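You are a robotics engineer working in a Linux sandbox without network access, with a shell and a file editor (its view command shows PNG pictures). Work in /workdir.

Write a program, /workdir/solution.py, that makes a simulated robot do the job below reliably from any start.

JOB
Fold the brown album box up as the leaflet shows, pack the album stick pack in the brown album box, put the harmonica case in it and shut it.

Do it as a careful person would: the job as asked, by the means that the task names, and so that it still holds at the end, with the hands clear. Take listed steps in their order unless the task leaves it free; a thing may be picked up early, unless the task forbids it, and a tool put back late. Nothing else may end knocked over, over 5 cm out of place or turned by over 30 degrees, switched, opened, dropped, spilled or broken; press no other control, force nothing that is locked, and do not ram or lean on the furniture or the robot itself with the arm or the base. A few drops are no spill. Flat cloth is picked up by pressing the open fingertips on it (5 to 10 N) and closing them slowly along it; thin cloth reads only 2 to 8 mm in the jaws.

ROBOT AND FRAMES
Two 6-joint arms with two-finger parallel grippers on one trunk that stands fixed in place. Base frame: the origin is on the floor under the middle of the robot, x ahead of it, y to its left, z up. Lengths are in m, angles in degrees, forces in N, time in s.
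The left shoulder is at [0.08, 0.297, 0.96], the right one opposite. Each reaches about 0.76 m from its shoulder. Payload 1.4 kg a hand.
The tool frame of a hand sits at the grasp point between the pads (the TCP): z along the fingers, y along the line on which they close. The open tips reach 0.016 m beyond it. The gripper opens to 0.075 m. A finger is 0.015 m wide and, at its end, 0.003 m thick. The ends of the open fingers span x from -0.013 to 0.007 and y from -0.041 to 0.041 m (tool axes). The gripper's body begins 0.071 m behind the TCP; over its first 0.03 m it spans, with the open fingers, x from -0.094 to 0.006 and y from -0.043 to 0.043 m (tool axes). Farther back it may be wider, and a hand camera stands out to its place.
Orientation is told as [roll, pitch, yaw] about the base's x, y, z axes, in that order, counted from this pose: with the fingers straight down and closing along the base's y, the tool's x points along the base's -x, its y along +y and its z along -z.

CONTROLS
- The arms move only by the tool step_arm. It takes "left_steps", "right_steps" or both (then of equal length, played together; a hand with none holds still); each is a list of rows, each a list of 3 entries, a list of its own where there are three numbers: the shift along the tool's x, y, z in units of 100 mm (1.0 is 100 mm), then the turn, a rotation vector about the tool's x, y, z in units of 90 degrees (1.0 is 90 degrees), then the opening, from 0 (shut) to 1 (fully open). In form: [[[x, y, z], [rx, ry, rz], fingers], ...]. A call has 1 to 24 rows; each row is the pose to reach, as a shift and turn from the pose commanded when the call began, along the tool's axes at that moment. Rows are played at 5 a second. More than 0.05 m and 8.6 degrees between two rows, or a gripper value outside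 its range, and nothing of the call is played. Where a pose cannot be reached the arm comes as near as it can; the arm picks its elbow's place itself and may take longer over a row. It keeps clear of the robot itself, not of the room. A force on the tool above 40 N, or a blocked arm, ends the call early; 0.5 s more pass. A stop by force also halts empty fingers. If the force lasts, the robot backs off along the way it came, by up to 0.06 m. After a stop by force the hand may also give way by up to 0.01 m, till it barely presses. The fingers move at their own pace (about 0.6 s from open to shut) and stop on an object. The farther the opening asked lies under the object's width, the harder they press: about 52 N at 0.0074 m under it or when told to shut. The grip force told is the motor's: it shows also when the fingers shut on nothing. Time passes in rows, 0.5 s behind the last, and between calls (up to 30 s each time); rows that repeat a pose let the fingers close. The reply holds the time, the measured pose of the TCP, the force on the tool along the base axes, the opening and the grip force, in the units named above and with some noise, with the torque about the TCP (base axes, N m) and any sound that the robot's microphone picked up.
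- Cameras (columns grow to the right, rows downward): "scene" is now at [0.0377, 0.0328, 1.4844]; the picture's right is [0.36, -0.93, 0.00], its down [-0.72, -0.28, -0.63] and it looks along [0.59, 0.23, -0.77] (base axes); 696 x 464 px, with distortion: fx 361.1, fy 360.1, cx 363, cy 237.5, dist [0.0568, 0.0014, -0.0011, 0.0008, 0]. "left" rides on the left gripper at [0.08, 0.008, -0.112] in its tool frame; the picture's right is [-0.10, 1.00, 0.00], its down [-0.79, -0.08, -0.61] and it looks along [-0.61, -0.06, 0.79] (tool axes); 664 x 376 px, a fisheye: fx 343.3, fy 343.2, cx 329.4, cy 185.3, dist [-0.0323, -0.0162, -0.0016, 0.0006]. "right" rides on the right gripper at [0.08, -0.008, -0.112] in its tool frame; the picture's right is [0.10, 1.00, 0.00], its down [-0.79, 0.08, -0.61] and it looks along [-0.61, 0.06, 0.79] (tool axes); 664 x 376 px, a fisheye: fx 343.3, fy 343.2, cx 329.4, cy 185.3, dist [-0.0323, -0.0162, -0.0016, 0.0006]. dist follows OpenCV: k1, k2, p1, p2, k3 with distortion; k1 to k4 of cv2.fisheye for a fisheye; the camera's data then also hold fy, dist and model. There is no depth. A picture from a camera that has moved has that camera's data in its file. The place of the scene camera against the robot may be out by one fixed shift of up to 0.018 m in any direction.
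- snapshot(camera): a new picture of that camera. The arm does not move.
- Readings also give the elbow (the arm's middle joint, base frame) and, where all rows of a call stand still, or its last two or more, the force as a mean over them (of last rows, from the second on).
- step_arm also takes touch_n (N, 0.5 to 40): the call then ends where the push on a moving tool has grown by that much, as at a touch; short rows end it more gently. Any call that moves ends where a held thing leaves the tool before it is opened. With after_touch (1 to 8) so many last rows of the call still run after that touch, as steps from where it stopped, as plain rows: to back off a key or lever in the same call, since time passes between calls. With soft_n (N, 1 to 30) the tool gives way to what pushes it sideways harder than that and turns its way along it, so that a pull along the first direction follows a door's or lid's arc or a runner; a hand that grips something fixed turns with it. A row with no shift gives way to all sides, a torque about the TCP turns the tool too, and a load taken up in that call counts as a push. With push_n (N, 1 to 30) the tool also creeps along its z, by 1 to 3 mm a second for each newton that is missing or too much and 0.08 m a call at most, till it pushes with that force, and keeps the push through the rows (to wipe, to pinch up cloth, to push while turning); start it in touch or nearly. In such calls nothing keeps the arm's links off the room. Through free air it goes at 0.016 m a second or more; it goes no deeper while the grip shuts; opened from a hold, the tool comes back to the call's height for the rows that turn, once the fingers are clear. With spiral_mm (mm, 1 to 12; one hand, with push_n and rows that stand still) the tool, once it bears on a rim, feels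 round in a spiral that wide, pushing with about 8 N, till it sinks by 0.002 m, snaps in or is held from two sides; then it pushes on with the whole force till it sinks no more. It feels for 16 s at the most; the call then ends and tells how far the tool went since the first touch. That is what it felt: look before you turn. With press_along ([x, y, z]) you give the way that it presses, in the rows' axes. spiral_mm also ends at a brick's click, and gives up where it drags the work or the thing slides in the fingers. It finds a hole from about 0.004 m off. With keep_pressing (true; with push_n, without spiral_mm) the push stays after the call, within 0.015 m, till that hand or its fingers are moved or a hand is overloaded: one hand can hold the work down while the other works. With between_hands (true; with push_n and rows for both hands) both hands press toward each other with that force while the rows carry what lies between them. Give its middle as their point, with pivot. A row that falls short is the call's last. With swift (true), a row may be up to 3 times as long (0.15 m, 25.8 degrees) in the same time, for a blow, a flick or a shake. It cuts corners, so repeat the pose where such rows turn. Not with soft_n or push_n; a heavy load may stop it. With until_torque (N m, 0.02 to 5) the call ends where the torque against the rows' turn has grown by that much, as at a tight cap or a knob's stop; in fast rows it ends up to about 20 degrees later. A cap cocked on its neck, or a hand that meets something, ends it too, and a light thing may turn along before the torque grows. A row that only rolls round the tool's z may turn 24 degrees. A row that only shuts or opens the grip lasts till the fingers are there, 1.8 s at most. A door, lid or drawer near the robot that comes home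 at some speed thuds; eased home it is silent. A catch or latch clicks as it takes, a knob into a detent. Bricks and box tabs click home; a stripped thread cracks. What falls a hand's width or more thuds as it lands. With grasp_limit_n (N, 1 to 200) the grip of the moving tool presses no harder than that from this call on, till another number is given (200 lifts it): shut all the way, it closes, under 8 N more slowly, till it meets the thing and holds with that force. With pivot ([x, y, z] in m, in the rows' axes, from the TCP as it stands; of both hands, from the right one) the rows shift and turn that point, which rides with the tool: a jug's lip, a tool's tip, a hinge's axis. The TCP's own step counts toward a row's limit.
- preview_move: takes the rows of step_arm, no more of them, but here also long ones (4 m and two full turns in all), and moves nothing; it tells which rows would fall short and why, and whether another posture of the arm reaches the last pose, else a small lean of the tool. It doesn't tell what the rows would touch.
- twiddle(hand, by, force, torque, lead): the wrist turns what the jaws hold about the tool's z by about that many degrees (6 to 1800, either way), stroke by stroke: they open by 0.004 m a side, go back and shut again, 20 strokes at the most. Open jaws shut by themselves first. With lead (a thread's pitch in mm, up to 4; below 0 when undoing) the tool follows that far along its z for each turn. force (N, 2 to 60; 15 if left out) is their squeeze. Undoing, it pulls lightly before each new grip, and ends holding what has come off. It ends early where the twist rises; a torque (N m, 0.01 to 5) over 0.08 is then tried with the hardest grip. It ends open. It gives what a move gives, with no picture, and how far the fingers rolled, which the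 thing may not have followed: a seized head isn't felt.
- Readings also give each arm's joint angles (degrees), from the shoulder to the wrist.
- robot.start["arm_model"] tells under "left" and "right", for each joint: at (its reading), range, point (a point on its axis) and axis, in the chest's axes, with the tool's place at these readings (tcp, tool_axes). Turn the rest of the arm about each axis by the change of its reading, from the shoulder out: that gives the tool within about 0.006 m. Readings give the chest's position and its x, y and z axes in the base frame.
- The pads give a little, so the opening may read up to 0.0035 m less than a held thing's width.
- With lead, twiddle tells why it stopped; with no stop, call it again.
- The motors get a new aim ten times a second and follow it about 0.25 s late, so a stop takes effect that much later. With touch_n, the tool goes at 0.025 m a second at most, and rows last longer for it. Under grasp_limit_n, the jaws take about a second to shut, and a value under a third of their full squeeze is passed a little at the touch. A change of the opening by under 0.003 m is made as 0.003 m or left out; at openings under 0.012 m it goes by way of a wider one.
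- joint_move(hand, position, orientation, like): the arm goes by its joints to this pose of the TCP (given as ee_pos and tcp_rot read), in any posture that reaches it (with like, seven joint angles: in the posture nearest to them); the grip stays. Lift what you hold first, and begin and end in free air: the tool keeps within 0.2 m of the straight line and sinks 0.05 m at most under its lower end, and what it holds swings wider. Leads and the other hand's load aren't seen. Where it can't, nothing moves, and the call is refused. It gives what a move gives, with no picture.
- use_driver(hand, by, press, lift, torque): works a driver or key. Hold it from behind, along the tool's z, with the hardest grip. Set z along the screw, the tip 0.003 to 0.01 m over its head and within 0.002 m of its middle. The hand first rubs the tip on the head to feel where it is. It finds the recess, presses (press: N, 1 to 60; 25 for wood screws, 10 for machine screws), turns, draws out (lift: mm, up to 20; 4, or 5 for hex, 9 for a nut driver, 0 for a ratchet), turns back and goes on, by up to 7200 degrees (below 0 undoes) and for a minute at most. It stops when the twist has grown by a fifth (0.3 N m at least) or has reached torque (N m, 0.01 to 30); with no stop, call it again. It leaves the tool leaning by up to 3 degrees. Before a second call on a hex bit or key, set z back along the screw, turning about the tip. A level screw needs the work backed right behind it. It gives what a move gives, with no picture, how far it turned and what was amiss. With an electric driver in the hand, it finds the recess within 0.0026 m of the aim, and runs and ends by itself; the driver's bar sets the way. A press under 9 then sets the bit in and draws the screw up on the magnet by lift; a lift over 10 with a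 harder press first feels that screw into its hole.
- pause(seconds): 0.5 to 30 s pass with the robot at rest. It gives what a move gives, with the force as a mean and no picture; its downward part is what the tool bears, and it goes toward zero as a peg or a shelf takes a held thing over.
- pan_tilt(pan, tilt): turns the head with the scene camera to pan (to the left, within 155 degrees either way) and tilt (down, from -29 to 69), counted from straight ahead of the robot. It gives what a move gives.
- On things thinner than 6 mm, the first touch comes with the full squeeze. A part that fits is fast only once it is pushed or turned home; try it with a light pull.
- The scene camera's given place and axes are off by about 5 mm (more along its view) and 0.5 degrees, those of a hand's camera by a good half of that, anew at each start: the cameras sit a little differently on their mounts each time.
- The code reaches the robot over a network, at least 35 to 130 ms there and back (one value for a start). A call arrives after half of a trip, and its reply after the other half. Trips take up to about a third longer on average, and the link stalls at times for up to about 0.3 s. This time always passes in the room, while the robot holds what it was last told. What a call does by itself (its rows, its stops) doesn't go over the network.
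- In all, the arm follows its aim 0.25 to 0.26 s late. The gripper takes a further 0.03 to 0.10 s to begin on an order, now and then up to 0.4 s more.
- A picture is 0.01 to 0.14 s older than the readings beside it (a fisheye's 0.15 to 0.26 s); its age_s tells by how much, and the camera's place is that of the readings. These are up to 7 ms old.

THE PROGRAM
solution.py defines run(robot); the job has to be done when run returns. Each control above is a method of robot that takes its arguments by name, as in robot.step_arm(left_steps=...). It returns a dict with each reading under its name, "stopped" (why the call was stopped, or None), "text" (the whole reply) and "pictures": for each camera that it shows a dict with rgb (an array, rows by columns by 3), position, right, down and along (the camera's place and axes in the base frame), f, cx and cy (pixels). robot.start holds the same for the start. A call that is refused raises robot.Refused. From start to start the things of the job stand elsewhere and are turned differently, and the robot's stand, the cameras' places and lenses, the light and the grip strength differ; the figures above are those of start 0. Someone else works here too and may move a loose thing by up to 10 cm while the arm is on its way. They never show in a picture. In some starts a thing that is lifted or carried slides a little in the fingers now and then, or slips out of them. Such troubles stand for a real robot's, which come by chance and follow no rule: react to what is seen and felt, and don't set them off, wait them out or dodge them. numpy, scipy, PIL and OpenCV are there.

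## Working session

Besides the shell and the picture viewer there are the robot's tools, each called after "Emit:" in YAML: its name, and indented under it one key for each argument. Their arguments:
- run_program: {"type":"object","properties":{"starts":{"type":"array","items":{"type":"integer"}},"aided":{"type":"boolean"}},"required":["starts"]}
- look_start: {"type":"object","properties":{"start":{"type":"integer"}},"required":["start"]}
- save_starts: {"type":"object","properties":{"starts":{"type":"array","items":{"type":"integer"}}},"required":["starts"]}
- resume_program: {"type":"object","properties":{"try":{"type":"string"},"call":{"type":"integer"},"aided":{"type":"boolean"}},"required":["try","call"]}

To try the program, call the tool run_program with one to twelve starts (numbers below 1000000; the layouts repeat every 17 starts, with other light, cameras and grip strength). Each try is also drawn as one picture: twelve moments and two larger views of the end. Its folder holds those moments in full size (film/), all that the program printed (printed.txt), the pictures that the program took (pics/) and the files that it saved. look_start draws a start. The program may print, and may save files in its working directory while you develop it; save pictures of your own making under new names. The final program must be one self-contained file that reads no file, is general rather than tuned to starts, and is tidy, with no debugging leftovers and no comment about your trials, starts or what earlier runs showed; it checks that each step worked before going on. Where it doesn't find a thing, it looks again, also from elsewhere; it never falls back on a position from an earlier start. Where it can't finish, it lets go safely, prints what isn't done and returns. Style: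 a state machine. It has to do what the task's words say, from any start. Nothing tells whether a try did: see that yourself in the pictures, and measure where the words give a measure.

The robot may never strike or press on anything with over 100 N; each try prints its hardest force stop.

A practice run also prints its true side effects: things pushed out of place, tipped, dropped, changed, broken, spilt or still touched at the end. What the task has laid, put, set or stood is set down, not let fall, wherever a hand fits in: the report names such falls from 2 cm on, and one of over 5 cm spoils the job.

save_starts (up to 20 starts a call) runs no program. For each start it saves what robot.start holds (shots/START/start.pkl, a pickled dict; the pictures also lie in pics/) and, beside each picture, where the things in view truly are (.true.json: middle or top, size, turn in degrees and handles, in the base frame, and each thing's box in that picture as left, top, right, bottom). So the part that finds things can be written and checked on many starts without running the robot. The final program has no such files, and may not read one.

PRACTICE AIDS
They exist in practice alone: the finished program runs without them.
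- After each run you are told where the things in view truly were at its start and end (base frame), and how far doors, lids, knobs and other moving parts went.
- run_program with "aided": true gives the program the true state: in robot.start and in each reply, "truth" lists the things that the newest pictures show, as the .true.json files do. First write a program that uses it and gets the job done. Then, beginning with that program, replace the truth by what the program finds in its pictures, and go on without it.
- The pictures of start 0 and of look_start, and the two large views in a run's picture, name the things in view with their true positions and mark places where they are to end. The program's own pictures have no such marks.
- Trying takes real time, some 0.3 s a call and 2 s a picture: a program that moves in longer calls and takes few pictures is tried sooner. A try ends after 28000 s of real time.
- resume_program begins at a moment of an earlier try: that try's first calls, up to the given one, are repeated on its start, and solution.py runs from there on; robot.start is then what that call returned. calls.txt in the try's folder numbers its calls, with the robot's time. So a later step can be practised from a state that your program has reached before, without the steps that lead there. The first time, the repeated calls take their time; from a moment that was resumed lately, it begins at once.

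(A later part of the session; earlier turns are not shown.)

Emit:
run_program:
  starts: [28,29,30,31,32,33,34,35,40,41]
  aided: true

```text
start 28: the program ran to its end; ended at 1012 s after 474 calls; force stops 1, the hardest at 40 N; side effects: none; picture: runs/077_start28/film.png
truly, at the start (base frame, m): brown album box middle [0.4, 0.169, 0.741], turned 61.0 degrees; album stick pack middle [0.555, -0.097, 0.749], turned -173.0 degrees; brown album box inside top [0.398, 0.17, 0.743], turned 61.0 degrees; harmonica case middle [0.646, 0.053, 0.751], turned -166.0 degrees; brown album box back wall middle [0.307, 0.222, 0.741], turned to -0.0 degrees (shut 90.0, open 0.0); brown album box right back ear middle [0.367, 0.327, 0.741], turned to 0.0 degrees (shut 90.0, open 0.0); brown album box lid middle [0.219, 0.271, 0.741], turned to 0.0 degrees (shut 90.0, open 0.0); brown album box left back ear middle [0.248, 0.116, 0.741], turned to 0.0 degrees (shut 90.0, open 0.0); brown album box right side middle [0.459, 0.275, 0.741], turned to 0.0 degrees (shut 90.0, open 0.0); brown album box right lid wing middle [0.271, 0.369, 0.741], turned to 0.0 degrees (shut 90.0, open 0.0); brown album box left side middle [0.34, 0.064, 0.741], turned to 0.0 degrees (shut 90.0, open 0.0); brown album box left lid wing middle [0.162, 0.176, 0.741], turned to 0.0 degrees (shut 90.0, open 0.0); brown album box front wall middle [0.492, 0.117, 0.741], turned to -0.0 degrees (shut 90.0, open 0.0); brown album box lid flap middle [0.135, 0.319, 0.741], turned to 0.0 degrees (shut 90.0, open 0.0); brown album box right front ear middle [0.553, 0.222, 0.741], turned to -0.0 degrees (shut 90.0, open 0.0); brown album box wall top middle [0.517, 0.104, 0.741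], turned to -0.0 degrees (shut 90.0, open 0.0)
truly, at the end (base frame, m): brown album box middle [0.495, 0.057, 0.741], turned 24.0 degrees; album stick pack middle [0.456, 0.039, 0.752], turned -65.0 degrees; brown album box inside top [0.494, 0.058, 0.743], turned 24.0 degrees; harmonica case middle [0.526, 0.07, 0.754], turned 114.0 degrees; album box leaflet middle [0.57, 0.462, 0.873], turned -45.0 degrees; teal band t-shirt middle [0.112, 0.846, 0.776], its own corners (two of the hem, then the upper outer ends) [[0.053, 0.899, 0.745], [0.11, 0.853, 0.745], [0.077, 0.741, 0.745], [0.128, 0.939, 0.745]], the middle of its top edge [0.155, 0.77, 0.749], 21% lying open; shirt basket middle [0.103, 0.841, 0.785], turned -135.0 degrees
truly, parts that move: brown album box back wall turns from 90 (shut) to 0 (open) degrees: -0 at the start, -0.8 to 90.6 on the way, 87.6 at the end; brown album box right back ear turns from 90 (shut) to 0 (open) degrees: 0 at the start, -13.1 to 156.8 on the way, 89.4 at the end; brown album box lid turns from 90 (shut) to 0 (open) degrees: 0 at the start, -4.8 to 94.9 on the way, 94.9 at the end; brown album box left back ear turns from 90 (shut) to 0 (open) degrees: 0 at the start, -8.6 to 157.7 on the way, 89.4 at the end; brown album box right side turns from 90 (shut) to 0 (open) degrees: 0 at the start, 0 to 142.3 on the way, 89.7 at the end; brown album box right lid wing turns from 90 (shut) to 0 (open) degrees: 0 at the start, 0 to 157.9 on the way, 91.9 at the end; brown album box left side turns from 90 (shut) to 0 (open) degrees: 0 at the start, 0 to 140.1 on the way, 89.7 at the end; brown album box left lid wing turns from 90 (shut) to 0 (open) degrees: 0 at the start, 0 to 159.4 on the way, 92.3 at the end
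The box is folded, packed and shut.

start 29: the program ran to its end; ended at 1574 s after 723 calls; force stops 2, the hardest at 40 N; side effects: none; picture: runs/077_start29/film.png
truly, at the start (base frame, m): brown album box middle [0.347, 0.128, 0.741], turned 41.0 degrees; album stick pack middle [0.537, -0.05, 0.749], turned 77.0 degrees; brown album box inside top [0.346, 0.129, 0.743], turned 41.0 degrees; harmonica case middle [0.631, 0.054, 0.751], turned -36.0 degrees; brown album box back wall middle [0.277, 0.208, 0.741], turned to -0.0 degrees (shut 90.0, open 0.0); brown album box right back ear middle [0.368, 0.287, 0.741], turned to 0.0 degrees (shut 90.0, open 0.0); brown album box right side middle [0.438, 0.208, 0.741], turned to 0.0 degrees (shut 90.0, open 0.0); brown album box lid middle [0.21, 0.284, 0.741], turned to 0.0 degrees (shut 90.0, open 0.0); brown album box right lid wing middle [0.292, 0.359, 0.741], turned to 0.0 degrees (shut 90.0, open 0.0); brown album box left back ear middle [0.186, 0.128, 0.741], turned to 0.0 degrees (shut 90.0, open 0.0); brown album box left side middle [0.256, 0.048, 0.741], turned to 0.0 degrees (shut 90.0, open 0.0); brown album box left lid wing middle [0.125, 0.213, 0.741], turned to 0.0 degrees (shut 90.0, open 0.0); brown album box front wall middle [0.417, 0.048, 0.741], turned to -0.0 degrees (shut 90.0, open 0.0); brown album box right front ear middle [0.509, 0.127, 0.741], turned to -0.0 degrees (shut 90.0, open 0.0); album box leaflet middle [0.53, 0.424, 0.873], turned -45.0 degrees; brown album box lid flap middle [0.147, 0.356, 0.741], turned to 0.0 degrees (shut 90.0, open 0.0)
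truly, at the end (base frame, m): brown album box middle [0.526, -0.049, 0.742], turned 18.0 degrees; album stick pack middle [0.488, -0.069, 0.752], turned 109.0 degrees; brown album box inside top [0.526, -0.047, 0.743], turned 18.0 degrees; harmonica case middle [0.562, -0.028, 0.755], turned -70.0 degrees; album box leaflet middle [0.534, 0.427, 0.873], turned -46.0 degrees; shirt basket middle [0.068, 0.806, 0.785], turned -135.0 degrees; brown album box lid flap middle [0.439, 0.215, 0.814], turned to 60.5 degrees (shut 90.0, open 0.0)
truly, parts that move: brown album box back wall turns from 90 (shut) to 0 (open) degrees: -0 at the start, -2.9 to 4.5 on the way, -0.1 at the end; brown album box right back ear turns from 90 (shut) to 0 (open) degrees: 0 at the start, -13.1 to 157.9 on the way, 92.5 at the end; brown album box right side turns from 90 (shut) to 0 (open) degrees: 0 at the start, 0 to 142.3 on the way, 89.8 at the end; brown album box lid turns from 90 (shut) to 0 (open) degrees: 0 at the start, -0.2 to 99 on the way, 20.2 at the end; brown album box right lid wing turns from 90 (shut) to 0 (open) degrees: 0 at the start, -0.2 to 163.8 on the way, 90.1 at the end; brown album box left back ear turns from 90 (shut) to 0 (open) degrees: 0 at the start, -11.6 to 102.5 on the way, 48.2 at the end; brown album box left side turns from 90 (shut) to 0 (open) degrees: 0 at the start, 0 to 141.6 on the way, 90.1 at the end; brown album box left lid wing turns from 90 (shut) to 0 (open) degrees: 0 at the start, 0 to 161.9 on the way, 79.7 at the end
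Stopped, as it did not come right in several tries. Not done: bring the lid over; tuck the flap in and press the lid shut; make sure that the lid stays shut.

start 30: the program ran to its end; ended at 1107 s after 488 calls; force stops 0; side effects: none; picture: runs/077_start30/film.png
truly, at the start (base frame, m): brown album box middle [0.414, 0.234, 0.741], turned 37.0 degrees; album stick pack middle [0.547, 0.004, 0.749], turned 61.0 degrees; brown album box inside top [0.413, 0.235, 0.743], turned 37.0 degrees; harmonica case middle [0.652, 0.072, 0.751], turned -22.0 degrees; brown album box left back ear middle [0.254, 0.244, 0.741], turned to 0.0 degrees (shut 90.0, open 0.0); brown album box back wall middle [0.35, 0.318, 0.741], turned to -0.0 degrees (shut 90.0, open 0.0); brown album box left side middle [0.318, 0.16, 0.741], turned to 0.0 degrees (shut 90.0, open 0.0); brown album box left lid wing middle [0.199, 0.334, 0.741], turned to 0.0 degrees (shut 90.0, open 0.0); brown album box lid middle [0.289, 0.399, 0.741], turned to 0.0 degrees (shut 90.0, open 0.0); brown album box right back ear middle [0.446, 0.391, 0.741], turned to 0.0 degrees (shut 90.0, open 0.0); brown album box left front ear middle [0.383, 0.075, 0.741], turned to -0.0 degrees (shut 90.0, open 0.0); brown album box front wall middle [0.479, 0.149, 0.741], turned to -0.0 degrees (shut 90.0, open 0.0); brown album box right side middle [0.511, 0.307, 0.741], turned to 0.0 degrees (shut 90.0, open 0.0); brown album box right lid wing middle [0.375, 0.468, 0.741], turned to 0.0 degrees (shut 90.0, open 0.0); brown album box lid flap middle [0.23, 0.475, 0.741], turned to 0.0 degrees (shut 90.0, open 0.0); brown album box wall top middle [0.496, 0.127, 0.741], turned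 to -0.0 degrees (shut 90.0, open 0.0)
truly, at the end (base frame, m): brown album box middle [0.384, 0.24, 0.743], turned 27.0 degrees; album stick pack middle [0.547, 0.004, 0.749], turned 61.0 degrees; brown album box inside top [0.383, 0.242, 0.745], turned 27.0 degrees; harmonica case middle [0.652, 0.072, 0.751], turned -22.0 degrees; brown album box lid flap middle [0.246, 0.511, 0.742], turned to 0.0 degrees (shut 90.0, open 0.0); brown album box lid middle [0.29, 0.425, 0.743], turned to -3.6 degrees (shut 90.0, open 0.0); brown album box left lid wing middle [0.19, 0.377, 0.743], turned to 0.1 degrees (shut 90.0, open 0.0); brown album box right lid wing middle [0.387, 0.478, 0.743], turned to -0.0 degrees (shut 90.0, open 0.0); brown album box left back ear middle [0.282, 0.279, 0.77], turned to 85.4 degrees (shut 90.0, open 0.0); brown album box back wall middle [0.336, 0.335, 0.743], turned to 4.3 degrees (shut 90.0, open 0.0); brown album box right back ear middle [0.413, 0.343, 0.77], turned to 89.8 degrees (shut 90.0, open 0.0); album box leaflet middle [0.573, 0.466, 0.873], turned -48.0 degrees; brown album box left side middle [0.294, 0.195, 0.768], turned to 81.5 degrees (shut 90.0, open 0.0); teal band t-shirt middle [0.112, 0.846, 0.776], its own corners (two of the hem, then the upper outer ends) [[0.053, 0.899, 0.745], [0.109, 0.853, 0.745], [0.077, 0.741, 0.745], [0.127, 0.939, 0.745]], the middle of its top edge [0.155, 0.77, 0.749], 21% lying open; brown album box right side middle [0.472, 0.286, 0.768], turned to 82.1 degrees (shut 90.0, open 0.0); shirt basket middle [0.103, 0.841, 0.785], turned -135.0 degrees
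truly, parts that move: brown album box left back ear turns from 90 (shut) to 0 (open) degrees: 0 at the start, -10.8 to 152.4 on the way, 85.4 at the end; brown album box back wall turns from 90 (shut) to 0 (open) degrees: -0 at the start, -0.5 to 28.9 on the way, 4.3 at the end; brown album box left side turns from 90 (shut) to 0 (open) degrees: 0 at the start, 0 to 141.1 on the way, 81.5 at the end; brown album box left lid wing turns from 90 (shut) to 0 (open) degrees: 0 at the start, 0 to 0.1 on the way, 0.1 at the end; brown album box lid turns from 90 (shut) to 0 (open) degrees: 0 at the start, -3.8 to 4.1 on the way, -3.6 at the end; brown album box right back ear turns from 90 (shut) to 0 (open) degrees: 0 at the start, -5.7 to 157.5 on the way, 89.8 at the end; brown album box left front ear turns from 90 (shut) to 0 (open) degrees: -0 at the start, -10.5 to 145.9 on the way, 85.8 at the end; brown album box front wall turns from 90 (shut) to 0 (open) degrees: -0 at the start, -0 to 90.9 on the way, 51.5 at the end
Stopped, as it did not come right in several tries. Not done: roll the front wall over the ears and lock it; make sure that the front wall is locked; pack the items; draw an item nearer; fold the lid's wings and flap; bring the lid over; tuck the flap in and press the lid shut; make sure that the lid stays shut.

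start 31: the program ran to its end; ended at 1032 s after 475 calls; force stops 1, the hardest at 40 N; side effects: none; picture: runs/077_start31/film.png
truly, at the start (base frame, m): brown album box middle [0.432, 0.086, 0.741], turned 43.0 degrees; album stick pack middle [0.564, -0.139, 0.749], turned -105.0 degrees; brown album box inside top [0.43, 0.087, 0.743], turned 43.0 degrees; harmonica case middle [0.692, -0.058, 0.751], turned 138.0 degrees; brown album box left back ear middle [0.271, 0.08, 0.741], turned to 0.0 degrees (shut 90.0, open 0.0); brown album box back wall middle [0.359, 0.164, 0.741], turned to -0.0 degrees (shut 90.0, open 0.0); brown album box left front ear middle [0.417, -0.075, 0.741], turned to -0.0 degrees (shut 90.0, open 0.0); brown album box left lid wing middle [0.207, 0.163, 0.741], turned to 0.0 degrees (shut 90.0, open 0.0); brown album box left side middle [0.343, 0.003, 0.741], turned to 0.0 degrees (shut 90.0, open 0.0); brown album box lid middle [0.289, 0.237, 0.741], turned to 0.0 degrees (shut 90.0, open 0.0); brown album box right back ear middle [0.447, 0.246, 0.741], turned to 0.0 degrees (shut 90.0, open 0.0); brown album box right lid wing middle [0.368, 0.315, 0.741], turned to 0.0 degrees (shut 90.0, open 0.0); brown album box lid flap middle [0.223, 0.307, 0.741], turned to 0.0 degrees (shut 90.0, open 0.0); brown album box right side middle [0.52, 0.169, 0.741], turned to 0.0 degrees (shut 90.0, open 0.0); brown album box front wall middle [0.505, 0.009, 0.741], turned to -0.0 degrees (shut 90.0, open 0.0); brown album box wall top middle [0.524, -0.011, 0.741], turned to -0.0 degrees (shut 90.0, open 0.0)
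truly, at the end (base frame, m): brown album box middle [0.459, -0.02, 0.741], turned 24.0 degrees; album stick pack middle [0.418, -0.039, 0.752], turned -66.0 degrees; brown album box inside top [0.458, -0.019, 0.743], turned 24.0 degrees; harmonica case middle [0.489, 0.0, 0.754], turned 117.0 degrees; teal band t-shirt middle [0.147, 0.74, 0.776], its own corners (two of the hem, then the upper outer ends) [[0.088, 0.793, 0.745], [0.145, 0.747, 0.745], [0.113, 0.635, 0.745], [0.163, 0.833, 0.745]], the middle of its top edge [0.191, 0.664, 0.749], 21% lying open; shirt basket middle [0.139, 0.735, 0.785], turned -135.0 degrees
truly, parts that move: brown album box left back ear turns from 90 (shut) to 0 (open) degrees: 0 at the start, -13.2 to 152.8 on the way, 89.4 at the end; brown album box back wall turns from 90 (shut) to 0 (open) degrees: -0 at the start, -0.4 to 90.5 on the way, 87.6 at the end; brown album box left front ear turns from 90 (shut) to 0 (open) degrees: -0 at the start, -13 to 147.4 on the way, 89.6 at the end; brown album box left lid wing turns from 90 (shut) to 0 (open) degrees: 0 at the start, 0 to 162.9 on the way, 95.3 at the end; brown album box left side turns from 90 (shut) to 0 (open) degrees: 0 at the start, 0 to 142.3 on the way, 90 at the end; brown album box lid turns from 90 (shut) to 0 (open) degrees: 0 at the start, -2.8 to 94.6 on the way, 94.6 at the end; brown album box right back ear turns from 90 (shut) to 0 (open) degrees: 0 at the start, -18.8 to 157 on the way, 89.4 at the end; brown album box right lid wing turns from 90 (shut) to 0 (open) degrees: 0 at the start, 0 to 161 on the way, 94.3 at the end
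The box is folded, packed and shut.

start 32: the program ran to its end; ended at 1149 s after 533 calls; force stops 1, the hardest at 40 N; side effects: none; picture: runs/077_start32/film.png
truly, at the start (base frame, m): brown album box middle [0.42, 0.071, 0.741], turned 44.0 degrees; album stick pack middle [0.562, -0.223, 0.749], turned 72.0 degrees; brown album box inside top [0.419, 0.072, 0.743], turned 44.0 degrees; harmonica case middle [0.596, -0.094, 0.751], turned 129.0 degrees; brown album box back wall middle [0.346, 0.147, 0.741], turned to -0.0 degrees (shut 90.0, open 0.0); brown album box lid middle [0.275, 0.219, 0.741], turned to 0.0 degrees (shut 90.0, open 0.0); brown album box left back ear middle [0.26, 0.062, 0.741], turned to 0.0 degrees (shut 90.0, open 0.0); brown album box left lid wing middle [0.194, 0.144, 0.741], turned to 0.0 degrees (shut 90.0, open 0.0); brown album box left side middle [0.334, -0.014, 0.741], turned to 0.0 degrees (shut 90.0, open 0.0); brown album box right back ear middle [0.433, 0.231, 0.741], turned to 0.0 degrees (shut 90.0, open 0.0); brown album box right lid wing middle [0.352, 0.299, 0.741], turned to 0.0 degrees (shut 90.0, open 0.0); brown album box lid flap middle [0.208, 0.288, 0.741], turned to 0.0 degrees (shut 90.0, open 0.0); brown album box right side middle [0.507, 0.156, 0.741], turned to 0.0 degrees (shut 90.0, open 0.0); album box leaflet middle [0.565, 0.318, 0.873], turned -45.0 degrees; brown album box front wall middle [0.495, -0.005, 0.741], turned to -0.0 degrees (shut 90.0, open 0.0); brown album box left front ear middle [0.409, -0.09, 0.741], turned to -0.0 degrees (shut 90.0, open 0.0)
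truly, at the end (base frame, m): brown album box middle [0.52, -0.121, 0.741], turned 21.0 degrees; album stick pack middle [0.473, -0.131, 0.752], turned 111.0 degrees; brown album box inside top [0.519, -0.12, 0.743], turned 21.0 degrees; harmonica case middle [0.556, -0.089, 0.754], turned 114.0 degrees; shirt basket middle [0.103, 0.7, 0.785], turned -135.0 degrees
truly, parts that move: brown album box back wall turns from 90 (shut) to 0 (open) degrees: -0 at the start, -0.8 to 90.5 on the way, 87.6 at the end; brown album box lid turns from 90 (shut) to 0 (open) degrees: 0 at the start, -3.5 to 94.9 on the way, 94.9 at the end; brown album box left back ear turns from 90 (shut) to 0 (open) degrees: 0 at the start, -13.4 to 152.7 on the way, 89.5 at the end; brown album box left lid wing turns from 90 (shut) to 0 (open) degrees: 0 at the start, 0 to 159.5 on the way, 93.4 at the end; brown album box left side turns from 90 (shut) to 0 (open) degrees: 0 at the start, 0 to 142.4 on the way, 90.2 at the end; brown album box right back ear turns from 90 (shut) to 0 (open) degrees: 0 at the start, -12.3 to 155.9 on the way, 89.4 at the end; brown album box right lid wing turns from 90 (shut) to 0 (open) degrees: 0 at the start, 0 to 162.9 on the way, 95.1 at the end; brown album box lid flap turns from 90 (shut) to 0 (open) degrees: 0 at the start, 0 to 107.5 on the way, 83.9 at the end
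The box is folded, packed and shut.

start 33: the program ran to its end; ended at 1360 s after 679 calls; force stops 1, the hardest at 40 N; side effects: none; picture: runs/077_start33/film.png
truly, at the start (base frame, m): brown album box middle [0.441, 0.158, 0.741], turned 19.0 degrees; album stick pack middle [0.451, -0.157, 0.749], turned 108.0 degrees; brown album box inside top [0.44, 0.16, 0.743], turned 19.0 degrees; harmonica case middle [0.55, -0.161, 0.751], turned -55.0 degrees; brown album box lid flap middle [0.343, 0.446, 0.741], turned to 0.0 degrees (shut 90.0, open 0.0); brown album box left lid wing middle [0.268, 0.322, 0.741], turned to 0.0 degrees (shut 90.0, open 0.0); brown album box lid middle [0.374, 0.355, 0.741], turned to -0.0 degrees (shut 90.0, open 0.0); brown album box right lid wing middle [0.478, 0.393, 0.741], turned to 0.0 degrees (shut 90.0, open 0.0); brown album box left back ear middle [0.292, 0.22, 0.741], turned to 0.0 degrees (shut 90.0, open 0.0); brown album box back wall middle [0.407, 0.259, 0.741], turned to -0.0 degrees (shut 90.0, open 0.0); brown album box right back ear middle [0.521, 0.297, 0.741], turned to 0.0 degrees (shut 90.0, open 0.0)
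truly, at the end (base frame, m): brown album box middle [0.481, 0.006, 0.741], turned 30.0 degrees; album stick pack middle [0.448, -0.017, 0.752], turned 121.0 degrees; brown album box inside top [0.48, 0.007, 0.743], turned 30.0 degrees; harmonica case middle [0.512, 0.03, 0.754], turned 120.0 degrees
truly, parts that move: brown album box lid flap turns from 90 (shut) to 0 (open) degrees: 0 at the start, 0 to 108.5 on the way, 83.3 at the end; brown album box left lid wing turns from 90 (shut) to 0 (open) degrees: 0 at the start, -0.3 to 157.7 on the way, 92.5 at the end; brown album box lid turns from 90 (shut) to 0 (open) degrees: -0 at the start, -5.3 to 94.9 on the way, 94.9 at the end; brown album box right lid wing turns from 90 (shut) to 0 (open) degrees: 0 at the start, 0 to 158 on the way, 92.3 at the end; brown album box left back ear turns from 90 (shut) to 0 (open) degrees: 0 at the start, -7.1 to 154.8 on the way, 89.4 at the end; brown album box back wall turns from 90 (shut) to 0 (open) degrees: -0 at the start, -0.6 to 90.5 on the way, 87.6 at the end; brown album box right back ear turns from 90 (shut) to 0 (open) degrees: 0 at the start, -4.5 to 153.7 on the way, 89.5 at the end; brown album box left side turns from 90 (shut) to 0 (open) degrees: 0 at the start, 0 to 138 on the way, 89.7 at the end
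The box is folded, packed and shut.

start 34: the program ran to its end; ended at 1255 s after 635 calls; force stops 4, the hardest at 40 N; side effects: none; picture: runs/077_start34/film.png
truly, at the start (base frame, m): brown album box middle [0.436, 0.229, 0.741], turned 41.0 degrees; album stick pack middle [0.543, -0.026, 0.749], turned 178.0 degrees; brown album box inside top [0.435, 0.231, 0.743], turned 41.0 degrees; harmonica case middle [0.638, 0.041, 0.751], turned -84.0 degrees; brown album box left back ear middle [0.275, 0.23, 0.741], turned to 0.0 degrees (shut 90.0, open 0.0); brown album box left side middle [0.344, 0.15, 0.741], turned to 0.0 degrees (shut 90.0, open 0.0); brown album box back wall middle [0.366, 0.31, 0.741], turned to -0.0 degrees (shut 90.0, open 0.0); brown album box left lid wing middle [0.214, 0.316, 0.741], turned to 0.0 degrees (shut 90.0, open 0.0); brown album box lid middle [0.3, 0.386, 0.741], turned to 0.0 degrees (shut 90.0, open 0.0); brown album box left front ear middle [0.415, 0.069, 0.741], turned to -0.0 degrees (shut 90.0, open 0.0); brown album box front wall middle [0.505, 0.149, 0.741], turned to -0.0 degrees (shut 90.0, open 0.0); brown album box right back ear middle [0.458, 0.388, 0.741], turned to 0.0 degrees (shut 90.0, open 0.0); brown album box right side middle [0.527, 0.309, 0.741], turned to 0.0 degrees (shut 90.0, open 0.0); brown album box wall top middle [0.524, 0.128, 0.741], turned to -0.0 degrees (shut 90.0, open 0.0); brown album box right lid wing middle [0.382, 0.461, 0.741], turned to 0.0 degrees (shut 90.0, open 0.0); brown album box lid flap middle [0.237, 0.459, 0.741], turned to 0.0 degrees (shut 90.0, open 0.0)
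truly, at the end (base frame, m): brown album box middle [0.502, 0.044, 0.741], turned 29.0 degrees; album stick pack middle [0.461, 0.022, 0.752], turned -60.0 degrees; brown album box inside top [0.502, 0.045, 0.743], turned 29.0 degrees; harmonica case middle [0.533, 0.071, 0.754], turned -62.0 degrees; album box leaflet middle [0.568, 0.462, 0.873], turned -45.0 degrees; teal band t-shirt middle [0.112, 0.846, 0.776], its own corners (two of the hem, then the upper outer ends) [[0.053, 0.899, 0.745], [0.109, 0.853, 0.745], [0.077, 0.741, 0.745], [0.127, 0.939, 0.745]], the middle of its top edge [0.155, 0.77, 0.749], 21% lying open; shirt basket middle [0.103, 0.841, 0.785], turned -135.0 degrees
truly, parts that move: brown album box left back ear turns from 90 (shut) to 0 (open) degrees: 0 at the start, -8.6 to 163.2 on the way, 89.5 at the end; brown album box left side turns from 90 (shut) to 0 (open) degrees: 0 at the start, 0 to 140.2 on the way, 90.5 at the end; brown album box back wall turns from 90 (shut) to 0 (open) degrees: -0 at the start, -0.4 to 90.6 on the way, 87.6 at the end; brown album box left lid wing turns from 90 (shut) to 0 (open) degrees: 0 at the start, 0 to 156.8 on the way, 91.9 at the end; brown album box lid turns from 90 (shut) to 0 (open) degrees: 0 at the start, -3.3 to 94.9 on the way, 94.9 at the end; brown album box left front ear turns from 90 (shut) to 0 (open) degrees: -0 at the start, -8.3 to 145.3 on the way, 89.6 at the end; brown album box front wall turns from 90 (shut) to 0 (open) degrees: -0 at the start, -0 to 90.9 on the way, 89.4 at the end; brown album box right back ear turns from 90 (shut) to 0 (open) degrees: 0 at the start, -6.3 to 158.5 on the way, 89.5 at the end
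The box is folded, packed and shut.

start 35: the program ran to its end; ended at 1059 s after 526 calls; force stops 1, the hardest at 40 N; side effects: none; picture: runs/077_start35/film.png
truly, at the start (base frame, m): brown album box middle [0.481, 0.075, 0.741], turned 52.0 degrees; album stick pack middle [0.709, -0.165, 0.749], turned -33.0 degrees; brown album box inside top [0.48, 0.076, 0.743], turned 52.0 degrees; harmonica case middle [0.709, -0.038, 0.751], turned 41.0 degrees; brown album box lid middle [0.318, 0.202, 0.741], turned to 0.0 degrees (shut 90.0, open 0.0); brown album box back wall middle [0.397, 0.14, 0.741], turned to -0.0 degrees (shut 90.0, open 0.0); brown album box right lid wing middle [0.384, 0.292, 0.741], turned to 0.0 degrees (shut 90.0, open 0.0); brown album box left lid wing middle [0.247, 0.117, 0.741], turned to 0.0 degrees (shut 90.0, open 0.0); brown album box right back ear middle [0.472, 0.235, 0.741], turned to 0.0 degrees (shut 90.0, open 0.0); brown album box lid flap middle [0.242, 0.262, 0.741], turned to 0.0 degrees (shut 90.0, open 0.0); brown album box left back ear middle [0.323, 0.045, 0.741], turned to 0.0 degrees (shut 90.0, open 0.0); brown album box right side middle [0.556, 0.17, 0.741], turned to 0.0 degrees (shut 90.0, open 0.0); brown album box left side middle [0.406, -0.021, 0.741], turned to 0.0 degrees (shut 90.0, open 0.0); brown album box left front ear middle [0.491, -0.087, 0.741], turned to -0.0 degrees (shut 90.0, open 0.0); brown album box front wall middle [0.565, 0.009, 0.741], turned to -0.0 degrees (shut 90.0, open 0.0); brown album box right front ear middle [0.64, 0.104, 0.741], turned to -0.0 degrees (shut 90.0, open 0.0)
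truly, at the end (base frame, m): brown album box middle [0.489, 0.052, 0.741], turned 21.0 degrees; album stick pack middle [0.444, 0.047, 0.752], turned -69.0 degrees; brown album box inside top [0.488, 0.054, 0.743], turned 21.0 degrees; harmonica case middle [0.527, 0.068, 0.754], turned -68.0 degrees; teal band t-shirt middle [0.207, 0.757, 0.776], its own corners (two of the hem, then the upper outer ends) [[0.153, 0.815, 0.745], [0.206, 0.764, 0.745], [0.163, 0.656, 0.745], [0.231, 0.848, 0.745]], the middle of its top edge [0.244, 0.677, 0.749], 20% lying open; shirt basket middle [0.198, 0.753, 0.785], turned -140.0 degrees
truly, parts that move: brown album box lid turns from 90 (shut) to 0 (open) degrees: 0 at the start, -3.8 to 94.6 on the way, 94.6 at the end; brown album box back wall turns from 90 (shut) to 0 (open) degrees: -0 at the start, -0.8 to 90.5 on the way, 87.6 at the end; brown album box right lid wing turns from 90 (shut) to 0 (open) degrees: 0 at the start, 0 to 163.3 on the way, 95.8 at the end; brown album box left lid wing turns from 90 (shut) to 0 (open) degrees: 0 at the start, 0 to 162.5 on the way, 95.5 at the end; brown album box right back ear turns from 90 (shut) to 0 (open) degrees: 0 at the start, -14.1 to 156.7 on the way, 89.4 at the end; brown album box lid flap turns from 90 (shut) to 0 (open) degrees: 0 at the start, 0 to 108 on the way, 83.5 at the end; brown album box left back ear turns from 90 (shut) to 0 (open) degrees: 0 at the start, -8.7 to 162.9 on the way, 89.4 at the end; brown album box right side turns from 90 (shut) to 0 (open) degrees: 0 at the start, 0 to 141.3 on the way, 89.6 at the end
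The box is folded, packed and shut.

start 40: the program ran to its end; ended at 1637 s after 730 calls; force stops 0; side effects: none; picture: runs/077_start40/film.png
truly, at the start (base frame, m): brown album box middle [0.461, 0.149, 0.741], turned -7.0 degrees; album stick pack middle [0.399, -0.164, 0.749], turned -86.0 degrees; brown album box inside top [0.461, 0.151, 0.743], turned -7.0 degrees; harmonica case middle [0.554, -0.102, 0.751], turned -162.0 degrees; brown album box left side middle [0.341, 0.164, 0.741], turned to 0.0 degrees (shut 90.0, open 0.0); brown album box left back ear middle [0.353, 0.269, 0.741], turned to 0.0 degrees (shut 90.0, open 0.0); brown album box left front ear middle [0.328, 0.057, 0.741], turned to -0.0 degrees (shut 90.0, open 0.0); brown album box back wall middle [0.474, 0.255, 0.741], turned to -0.0 degrees (shut 90.0, open 0.0); brown album box front wall middle [0.448, 0.044, 0.741], turned to -0.0 degrees (shut 90.0, open 0.0); brown album box wall top middle [0.445, 0.016, 0.741], turned to -0.0 degrees (shut 90.0, open 0.0); brown album box left lid wing middle [0.376, 0.371, 0.741], turned to 0.0 degrees (shut 90.0, open 0.0); brown album box inner wall middle [0.441, -0.011, 0.741], turned to 0.0 degrees (shut 90.0, open 0.0); brown album box lid middle [0.486, 0.355, 0.741], turned to 0.0 degrees (shut 90.0, open 0.0); brown album box right side middle [0.581, 0.135, 0.741], turned to 0.0 degrees (shut 90.0, open 0.0); brown album box right back ear middle [0.594, 0.24, 0.741], turned to 0.0 degrees (shut 90.0, open 0.0); brown album box right front ear middle [0.568, 0.028, 0.741], turned to -0.0 degrees (shut 90.0, open 0.0)
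truly, at the end (base frame, m): brown album box middle [0.44, 0.212, 0.741], turned -32.0 degrees; album stick pack middle [0.399, -0.164, 0.749], turned -86.0 degrees; brown album box inside top [0.441, 0.213, 0.743], turned -32.0 degrees; harmonica case middle [0.554, -0.102, 0.751], turned -162.0 degrees; brown album box left lid wing middle [0.455, 0.448, 0.759], turned to 0.1 degrees (shut 90.0, open 0.0); brown album box left back ear middle [0.42, 0.318, 0.769], turned to 85.9 degrees (shut 90.0, open 0.0); brown album box left side middle [0.355, 0.264, 0.766], turned to 82.6 degrees (shut 90.0, open 0.0)
truly, parts that move: brown album box left side turns from 90 (shut) to 0 (open) degrees: 0 at the start, 0 to 138.5 on the way, 82.6 at the end; brown album box left back ear turns from 90 (shut) to 0 (open) degrees: 0 at the start, -6 to 153 on the way, 85.9 at the end; brown album box left front ear turns from 90 (shut) to 0 (open) degrees: -0 at the start, -5.8 to 154.6 on the way, 92 at the end; brown album box back wall turns from 90 (shut) to 0 (open) degrees: -0 at the start, -2 to 28.2 on the way, 8.5 at the end; brown album box front wall turns from 90 (shut) to 0 (open) degrees: -0 at the start, -0 to 91 on the way, 48.5 at the end; brown album box wall top turns from 90 (shut) to 0 (open) degrees: -0 at the start, -0.1 to 50.5 on the way, 25.9 at the end; brown album box left lid wing turns from 90 (shut) to 0 (open) degrees: 0 at the start, 0 to 0.1 on the way, 0.1 at the end; brown album box inner wall turns from 90 (shut) to 0 (open) degrees: 0 at the start, -0.3 to 12.9 on the way, 0.7 at the end
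Stopped, as it did not come right in several tries. Not done: roll the front wall over the ears and lock it; make sure that the front wall is locked; pack the items; draw an item nearer; fold the lid's wings and flap; bring the lid over; tuck the flap in and press the lid shut; make sure that the lid stays shut.

start 41: the program ran to its end; ended at 1223 s after 552 calls; force stops 0; side effects: merch box inner is still touched; merch box right side is still touched; picture: runs/077_start41/film.png
truly, at the start (base frame, m): brown album box middle [0.431, 0.163, 0.741], turned 17.0 degrees; album stick pack middle [0.396, -0.156, 0.749], turned 145.0 degrees; brown album box inside top [0.43, 0.165, 0.743], turned 17.0 degrees; harmonica case middle [0.489, -0.124, 0.751], turned 87.0 degrees; brown album box back wall middle [0.4, 0.265, 0.741], turned to -0.0 degrees (shut 90.0, open 0.0); brown album box left side middle [0.315, 0.128, 0.741], turned to 0.0 degrees (shut 90.0, open 0.0); brown album box left back ear middle [0.284, 0.229, 0.741], turned to 0.0 degrees (shut 90.0, open 0.0); brown album box front wall middle [0.462, 0.061, 0.741], turned to -0.0 degrees (shut 90.0, open 0.0); brown album box lid middle [0.371, 0.362, 0.741], turned to -0.0 degrees (shut 90.0, open 0.0); brown album box right side middle [0.547, 0.198, 0.741], turned to 0.0 degrees (shut 90.0, open 0.0); brown album box right back ear middle [0.516, 0.3, 0.741], turned to 0.0 degrees (shut 90.0, open 0.0); brown album box left front ear middle [0.346, 0.025, 0.741], turned to -0.0 degrees (shut 90.0, open 0.0); brown album box left lid wing middle [0.264, 0.332, 0.741], turned to 0.0 degrees (shut 90.0, open 0.0); brown album box wall top middle [0.47, 0.035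, 0.741], turned to -0.0 degrees (shut 90.0, open 0.0); brown album box inner wall middle [0.478, 0.009, 0.741], turned to -0.0 degrees (shut 90.0, open 0.0); brown album box right lid wing middle [0.476, 0.397, 0.741], turned to 0.0 degrees (shut 90.0, open 0.0)
truly, at the end (base frame, m): brown album box middle [0.42, 0.207, 0.741], turned -15.0 degrees; album stick pack middle [0.396, -0.156, 0.749], turned 145.0 degrees; brown album box inside top [0.421, 0.208, 0.743], turned -15.0 degrees; harmonica case middle [0.489, -0.124, 0.751], turned 87.0 degrees; brown album box right back ear middle [0.507, 0.265, 0.766], turned to 88.4 degrees (shut 90.0, open 0.0); brown album box inner wall middle [0.403, 0.139, 0.818], turned to 2.4 degrees (shut 90.0, open 0.0); brown album box right side middle [0.514, 0.182, 0.766], turned to 89.5 degrees (shut 90.0, open 0.0); brown album box wall top middle [0.399, 0.126, 0.794], turned to 30.1 degrees (shut 90.0, open 0.0); brown album box left front ear middle [0.326, 0.152, 0.775], turned to 92.0 degrees (shut 90.0, open 0.0); brown album box front wall middle [0.399, 0.126, 0.766], turned to 86.5 degrees (shut 90.0, open 0.0); brown album box back wall middle [0.447, 0.309, 0.745], turned to 8.7 degrees (shut 90.0, open 0.0); brown album box left side middle [0.319, 0.233, 0.765], turned to 70.4 degrees (shut 90.0, open 0.0); brown album box right front ear middle [0.466, 0.114, 0.766], turned to 89.4 degrees (shut 90.0, open 0.0); brown album box right lid wing middle [0.581, 0.381, 0.76], turned to 0.8 degrees (shut 90.0, open 0.0); brown album box left back ear middle [0.365, 0.305, 0.774], turned to 85.1 degrees (shut 90.0, open 0.0); brown album box lid middle [0.473, 0.406, 0.76], turned to -0.4 degrees (shut 90.0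, open 0.0)
truly, parts that move: brown album box back wall turns from 90 (shut) to 0 (open) degrees: -0 at the start, -0.5 to 25.6 on the way, 8.7 at the end; brown album box left side turns from 90 (shut) to 0 (open) degrees: 0 at the start, 0 to 140.3 on the way, 70.4 at the end; brown album box left back ear turns from 90 (shut) to 0 (open) degrees: 0 at the start, -9 to 153 on the way, 85.1 at the end; brown album box front wall turns from 90 (shut) to 0 (open) degrees: -0 at the start, -0 to 91 on the way, 86.5 at the end; brown album box lid turns from 90 (shut) to 0 (open) degrees: -0 at the start, -1.6 to 5.1 on the way, -0.4 at the end; brown album box right side turns from 90 (shut) to 0 (open) degrees: 0 at the start, 0 to 139.5 on the way, 89.5 at the end; brown album box right back ear turns from 90 (shut) to 0 (open) degrees: 0 at the start, -7.3 to 158.4 on the way, 88.4 at the end; brown album box left front ear turns from 90 (shut) to 0 (open) degrees: -0 at the start, -8.8 to 145.5 on the way, 92 at the end
```

```bash
cd /workdir/runs; f(){ sed -n "/$2/,/$3/p" 077_start$1/log.txt | grep -vE '^[0-9]+ travel [LR] w[0-9]+( g[0-9]+)?$' | cut -c1-170 | head -$4; }; echo '### 30'; f 30 '== front 0' '== front 3' 110
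```

```text
### 30
== front 0 call 233 t=535 beL=86 beR=90 feL=82 feR=80 sL=83 sR=80
234 ITEM album s [533.7   4.2] -119 true [547.   4. 749.] 61
234 ITEM harmo s [637.1  72.7] 157 true [652.  72. 751.] -22
PLACE [398.7 205.9  32. ] -> [380.  200.   31.3] 2 10 cpu 0
236 LOOK l ok 0.85 dbox[-15.6   1.4  -0.2]
237 take L (-103,28,30) w32
238 take L (-101,28,30) w2 g60 sL=90
239 slide_box L (-118,35,30) w2 g60 box(395,198,31)
240 leave L (-118,35,30) w28 sL=84
241 leave L (-118,37,84) w28
243 LOOK l ok 0.86 dbox[-16.2   1.6  -0.1]
ROOM [('l', 'side R', 48, -1, 0), ('r', 35, -1, 25)] '10') [378.8 199.6  30.8]
246 LOOK r ok 0.84 dbox[-17.1   1.2   0.3]
249 LOOK l ok 0.77 dbox[-16.2   1.7   0.1]
250 take L (99,50,29) w32
251 take L (98,50,29) w2 g59 sR=90
252 raise_wall L (99,68,45) w2 g60 back=25 lid=4 box(391,208,31,t29)
253 raise_wall R B(76,102) A(76,102) th-35 w0 g46
254 raise_wall R B(52,127) A(52,127) th-34 w0 g47 front=8 inner=4 top=4
255 raise_wall R B(22,152) A(22,152) th-28 w0 g46 front=22 inner=10 top=11 box(390,211,31,t30)
256 raise_wall R B(-0,167) A(-0,167) th-18 w0 g46 front=38 feR=88 inner=7 sR=92 top=8 wR=2 box(389,213,30,t30)
257 raise_wall L (100,55,30) w2 g60 R B(16,86) A(16,86) th-19 w0 g46 back=9 front=71 feL=86 lid=-0 sL=82 box(393,206,29,t2)
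258 front L (100,54,27) w2 g60 box(393,204,30,t2)
259 bend_over R B(2,82) A(2,82) th-15 w0 g46 front=86 feL=89 sR=89 box(393,204,30)
260 bend_over R B(-7,82) A(-7,82) th-15 w0 g46 front=91 feL=91
261 bend_over R B(-21,77) A(-21,77) th-15 w0 g46 feL=93 feR=97 inner=13 top=27
262 bend_over R B(-38,69) A(-28,67) th-15 w10 feL=97 feR=99 top=49
263 bend_over R B(-39,67) A(26,48) th-16 w68 front=56 feL=86 feR=87 inner=0 top=26
264 roll_down R B(-38,55) A(20,21) th-30 w68 front=52
265 roll_down R B(-34,42) A(7,19) th-29 w47 front=66
266 roll_down R B(-41,35) A(4,19) th-19 w47 front=71 inner=2 top=30
267 roll_down R B(-44,29) A(2,19) th-12 w47 front=77
268 roll_down R B(-39,24) A(1,19) th-7 w40 front=80 feL=88 feR=89 top=33
269 roll_down R B(-33,19) A(0,18) th-2 w33 front=84 inner=4 top=36
270 roll_down R B(-30,18) A(2,18) th0 w32 g21
271 roll_down R B(-29,19) A(1,19) th1 w29 g24 top=32
272 roll_down R B(-28,19) A(1,19) th1 w29 g34
273 roll_down R B(-20,27) A(4,28) th3 w23 front=82 inner=1 top=25 box(392,206,29) STOP left-tool
274 roll_down L (101,55,26) w2 g60 R B(-22,23) A(1,24) th2 w24 g4 top=27
275 roll_down R B(-8,18) A(14,20) th5 w22 g8 front=68 feL=85 inner=6 top=41
SETBACK ['wrapped', 'front']
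276 let_go L (101,56,29) w2 g60 R (-45,-82,26) w21 front=70 STOP left-tool
277 let_go L (101,56,29) w2 g60 R (-44,-83,30) w21 inner=2 top=25
278 let_go R (-45,-84,30) w41 front=61
279 let_go R (-61,-82,95) w41 feR=87
280 let_go L (102,58,29) w22 feR=84 sR=82
281 let_go L (103,57,99) w22
282 travel L w75 front=59 box(392,208,29)
== seam 0 call 283 t=633 back=8 beL=86 beR=90 front=59 feL=85 feR=84 inner=2 sL=81 sR=82 top=26
284 pan_tilt
286 GUESS s ok 0.97 front=51/59 top=14/26 inner=12/2 back=9/8 [378.5 206.   29.1]
== front 1 call 286 t=636 
ROOM [('l', 'side R', 48, -1, 0), ('r', 35, -1, 25)] '10') [378.5 206.   29.1]
287 travel R w75 front=50
288 LOOK r ok 0.85 dbox[-17.2   0.5  -0.1] feL=84/85 top=14/25 inner=15/2 feR=85/84
291 LOOK l ok 0.74 dbox[-15.8   1.5  -0. ] top=14/25 inner=15/2
292 take L (99,48,29) w32
293 take L (98,49,27) w2 g60 feR=87 sR=90
294 raise_wall L (98,67,43) w2 g60 back=27 lid=3 box(388,219,29,t30)
295 raise_wall R B(78,103) A(78,103) th-35 w0 g46
296 raise_wall R B(42,129) A(42,129) th-35 w0 g46
297 raise_wall R B(12,159) A(12,159) th-30 w0 g47
298 raise_wall R B(-9,166) A(-9,166) th-21 w0 g46
299 raise_wall L (98,52,27) w2 g60 R B(17,87) A(17,87) th-21 w0 g46 back=9 front=67 lid=-0 box(391,211,29)
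300 front L (98,52,25) w2 g60
301 bend_over R B(-5,84) A(-5,84) th-16 w0 g46 front=82 feL=88 feR=89 top=29
302 bend_over R B(-23,85) A(-23,85) th-16 w0 g46 front=90 feL=94 top=32
303 bend_over R B(-41,78) A(-41,78) th-17 w0 g46 feL=97 inner=8 top=48
SETBACK ['wrapped', 'front']
304 let_go L (98,52,26) w2 g60 R (-35,-40,83) w0 g46
305 let_go R (-36,-41,80) w20 box(390,213,28)
306 let_go R (-53,-51,113) w20 front=51 feL=86 feR=87 inner=1 top=24
307 let_go L (99,55,27) w22 feR=84 sR=82
308 let_go L (100,55,98) w22
== seam 1 call 311 t=700 
312 pan_tilt
314 GUESS s ok 0.95 front=52/51 top=13/24 inner=14/1 back=10/9 [376.1 211.1  28.2]
== front 2 call 314 t=702 
ROOM [('l', 'side R', 48, -1, 0), ('r', 35, -1, 25)] '10') [376.1 211.1  28.2]
317 LOOK r ok 0.85 dbox[-17.    1.    0.1] feL=85/86 top=13/24 inner=15/1 feR=85/84
320 LOOK l ok 0.74 dbox[-15.5   1.5  -0.1] top=14/24 inner=15/1
321 take L (101,47,28) w32
322 take L (100,49,26) w2 g60 feR=87 sR=90 box(392,215,28)
323 raise_wall L (99,67,42) w2 g60 back=27 lid=3 box(387,224,29,t29)
324 raise_wall R B(79,104) A(79,104) th-35 w0 g46
325 raise_wall R B(42,129) A(42,129) th-35 w0 g46
326 raise_wall R B(13,159) A(13,159) th-30 w0 g46
327 raise_wall R B(-7,167) A(-7,167) th-21 w0 g46
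328 raise_wall L (98,51,26) w2 g60 R B(16,87) A(16,87) th-21 w0 g46 back=3 front=68 box(389,216,28)
329 front L (97,51,24) w2 g60
330 bend_over R B(-7,85) A(-7,85) th-16 w0 g47 front=82 feL=88 feR=89 top=29
331 bend_over R B(-24,87) A(-24,87) th-17 w0 g46 front=90 feL=92 top=32
332 bend_over R B(-41,79) A(-41,79) th-17 w0 g46 feL=97 inner=8 top=47
SETBACK ['wrapped', 'front']
333 let_go L (97,51,26) w2 g60 R (-34,-40,84) w0 g46
334 let_go R (-34,-40,84) w20 inner=6 top=43
335 let_go R (-51,-51,115) w20 front=51 feL=86 feR=86 inner=1 top=24
336 let_go L (98,54,26) w22 feR=84 sR=82
337 let_go L (97,54,97) w22
338 travel L w75 lid=-4
== seam 2 call 340 t=767 
341 pan_tilt
343 GUESS s ok 0.96 front=54/51 top=12/24 inner=13/1 back=2/4 [374.6 215.6  28. ]
== front 3 call 343 t=769 
```

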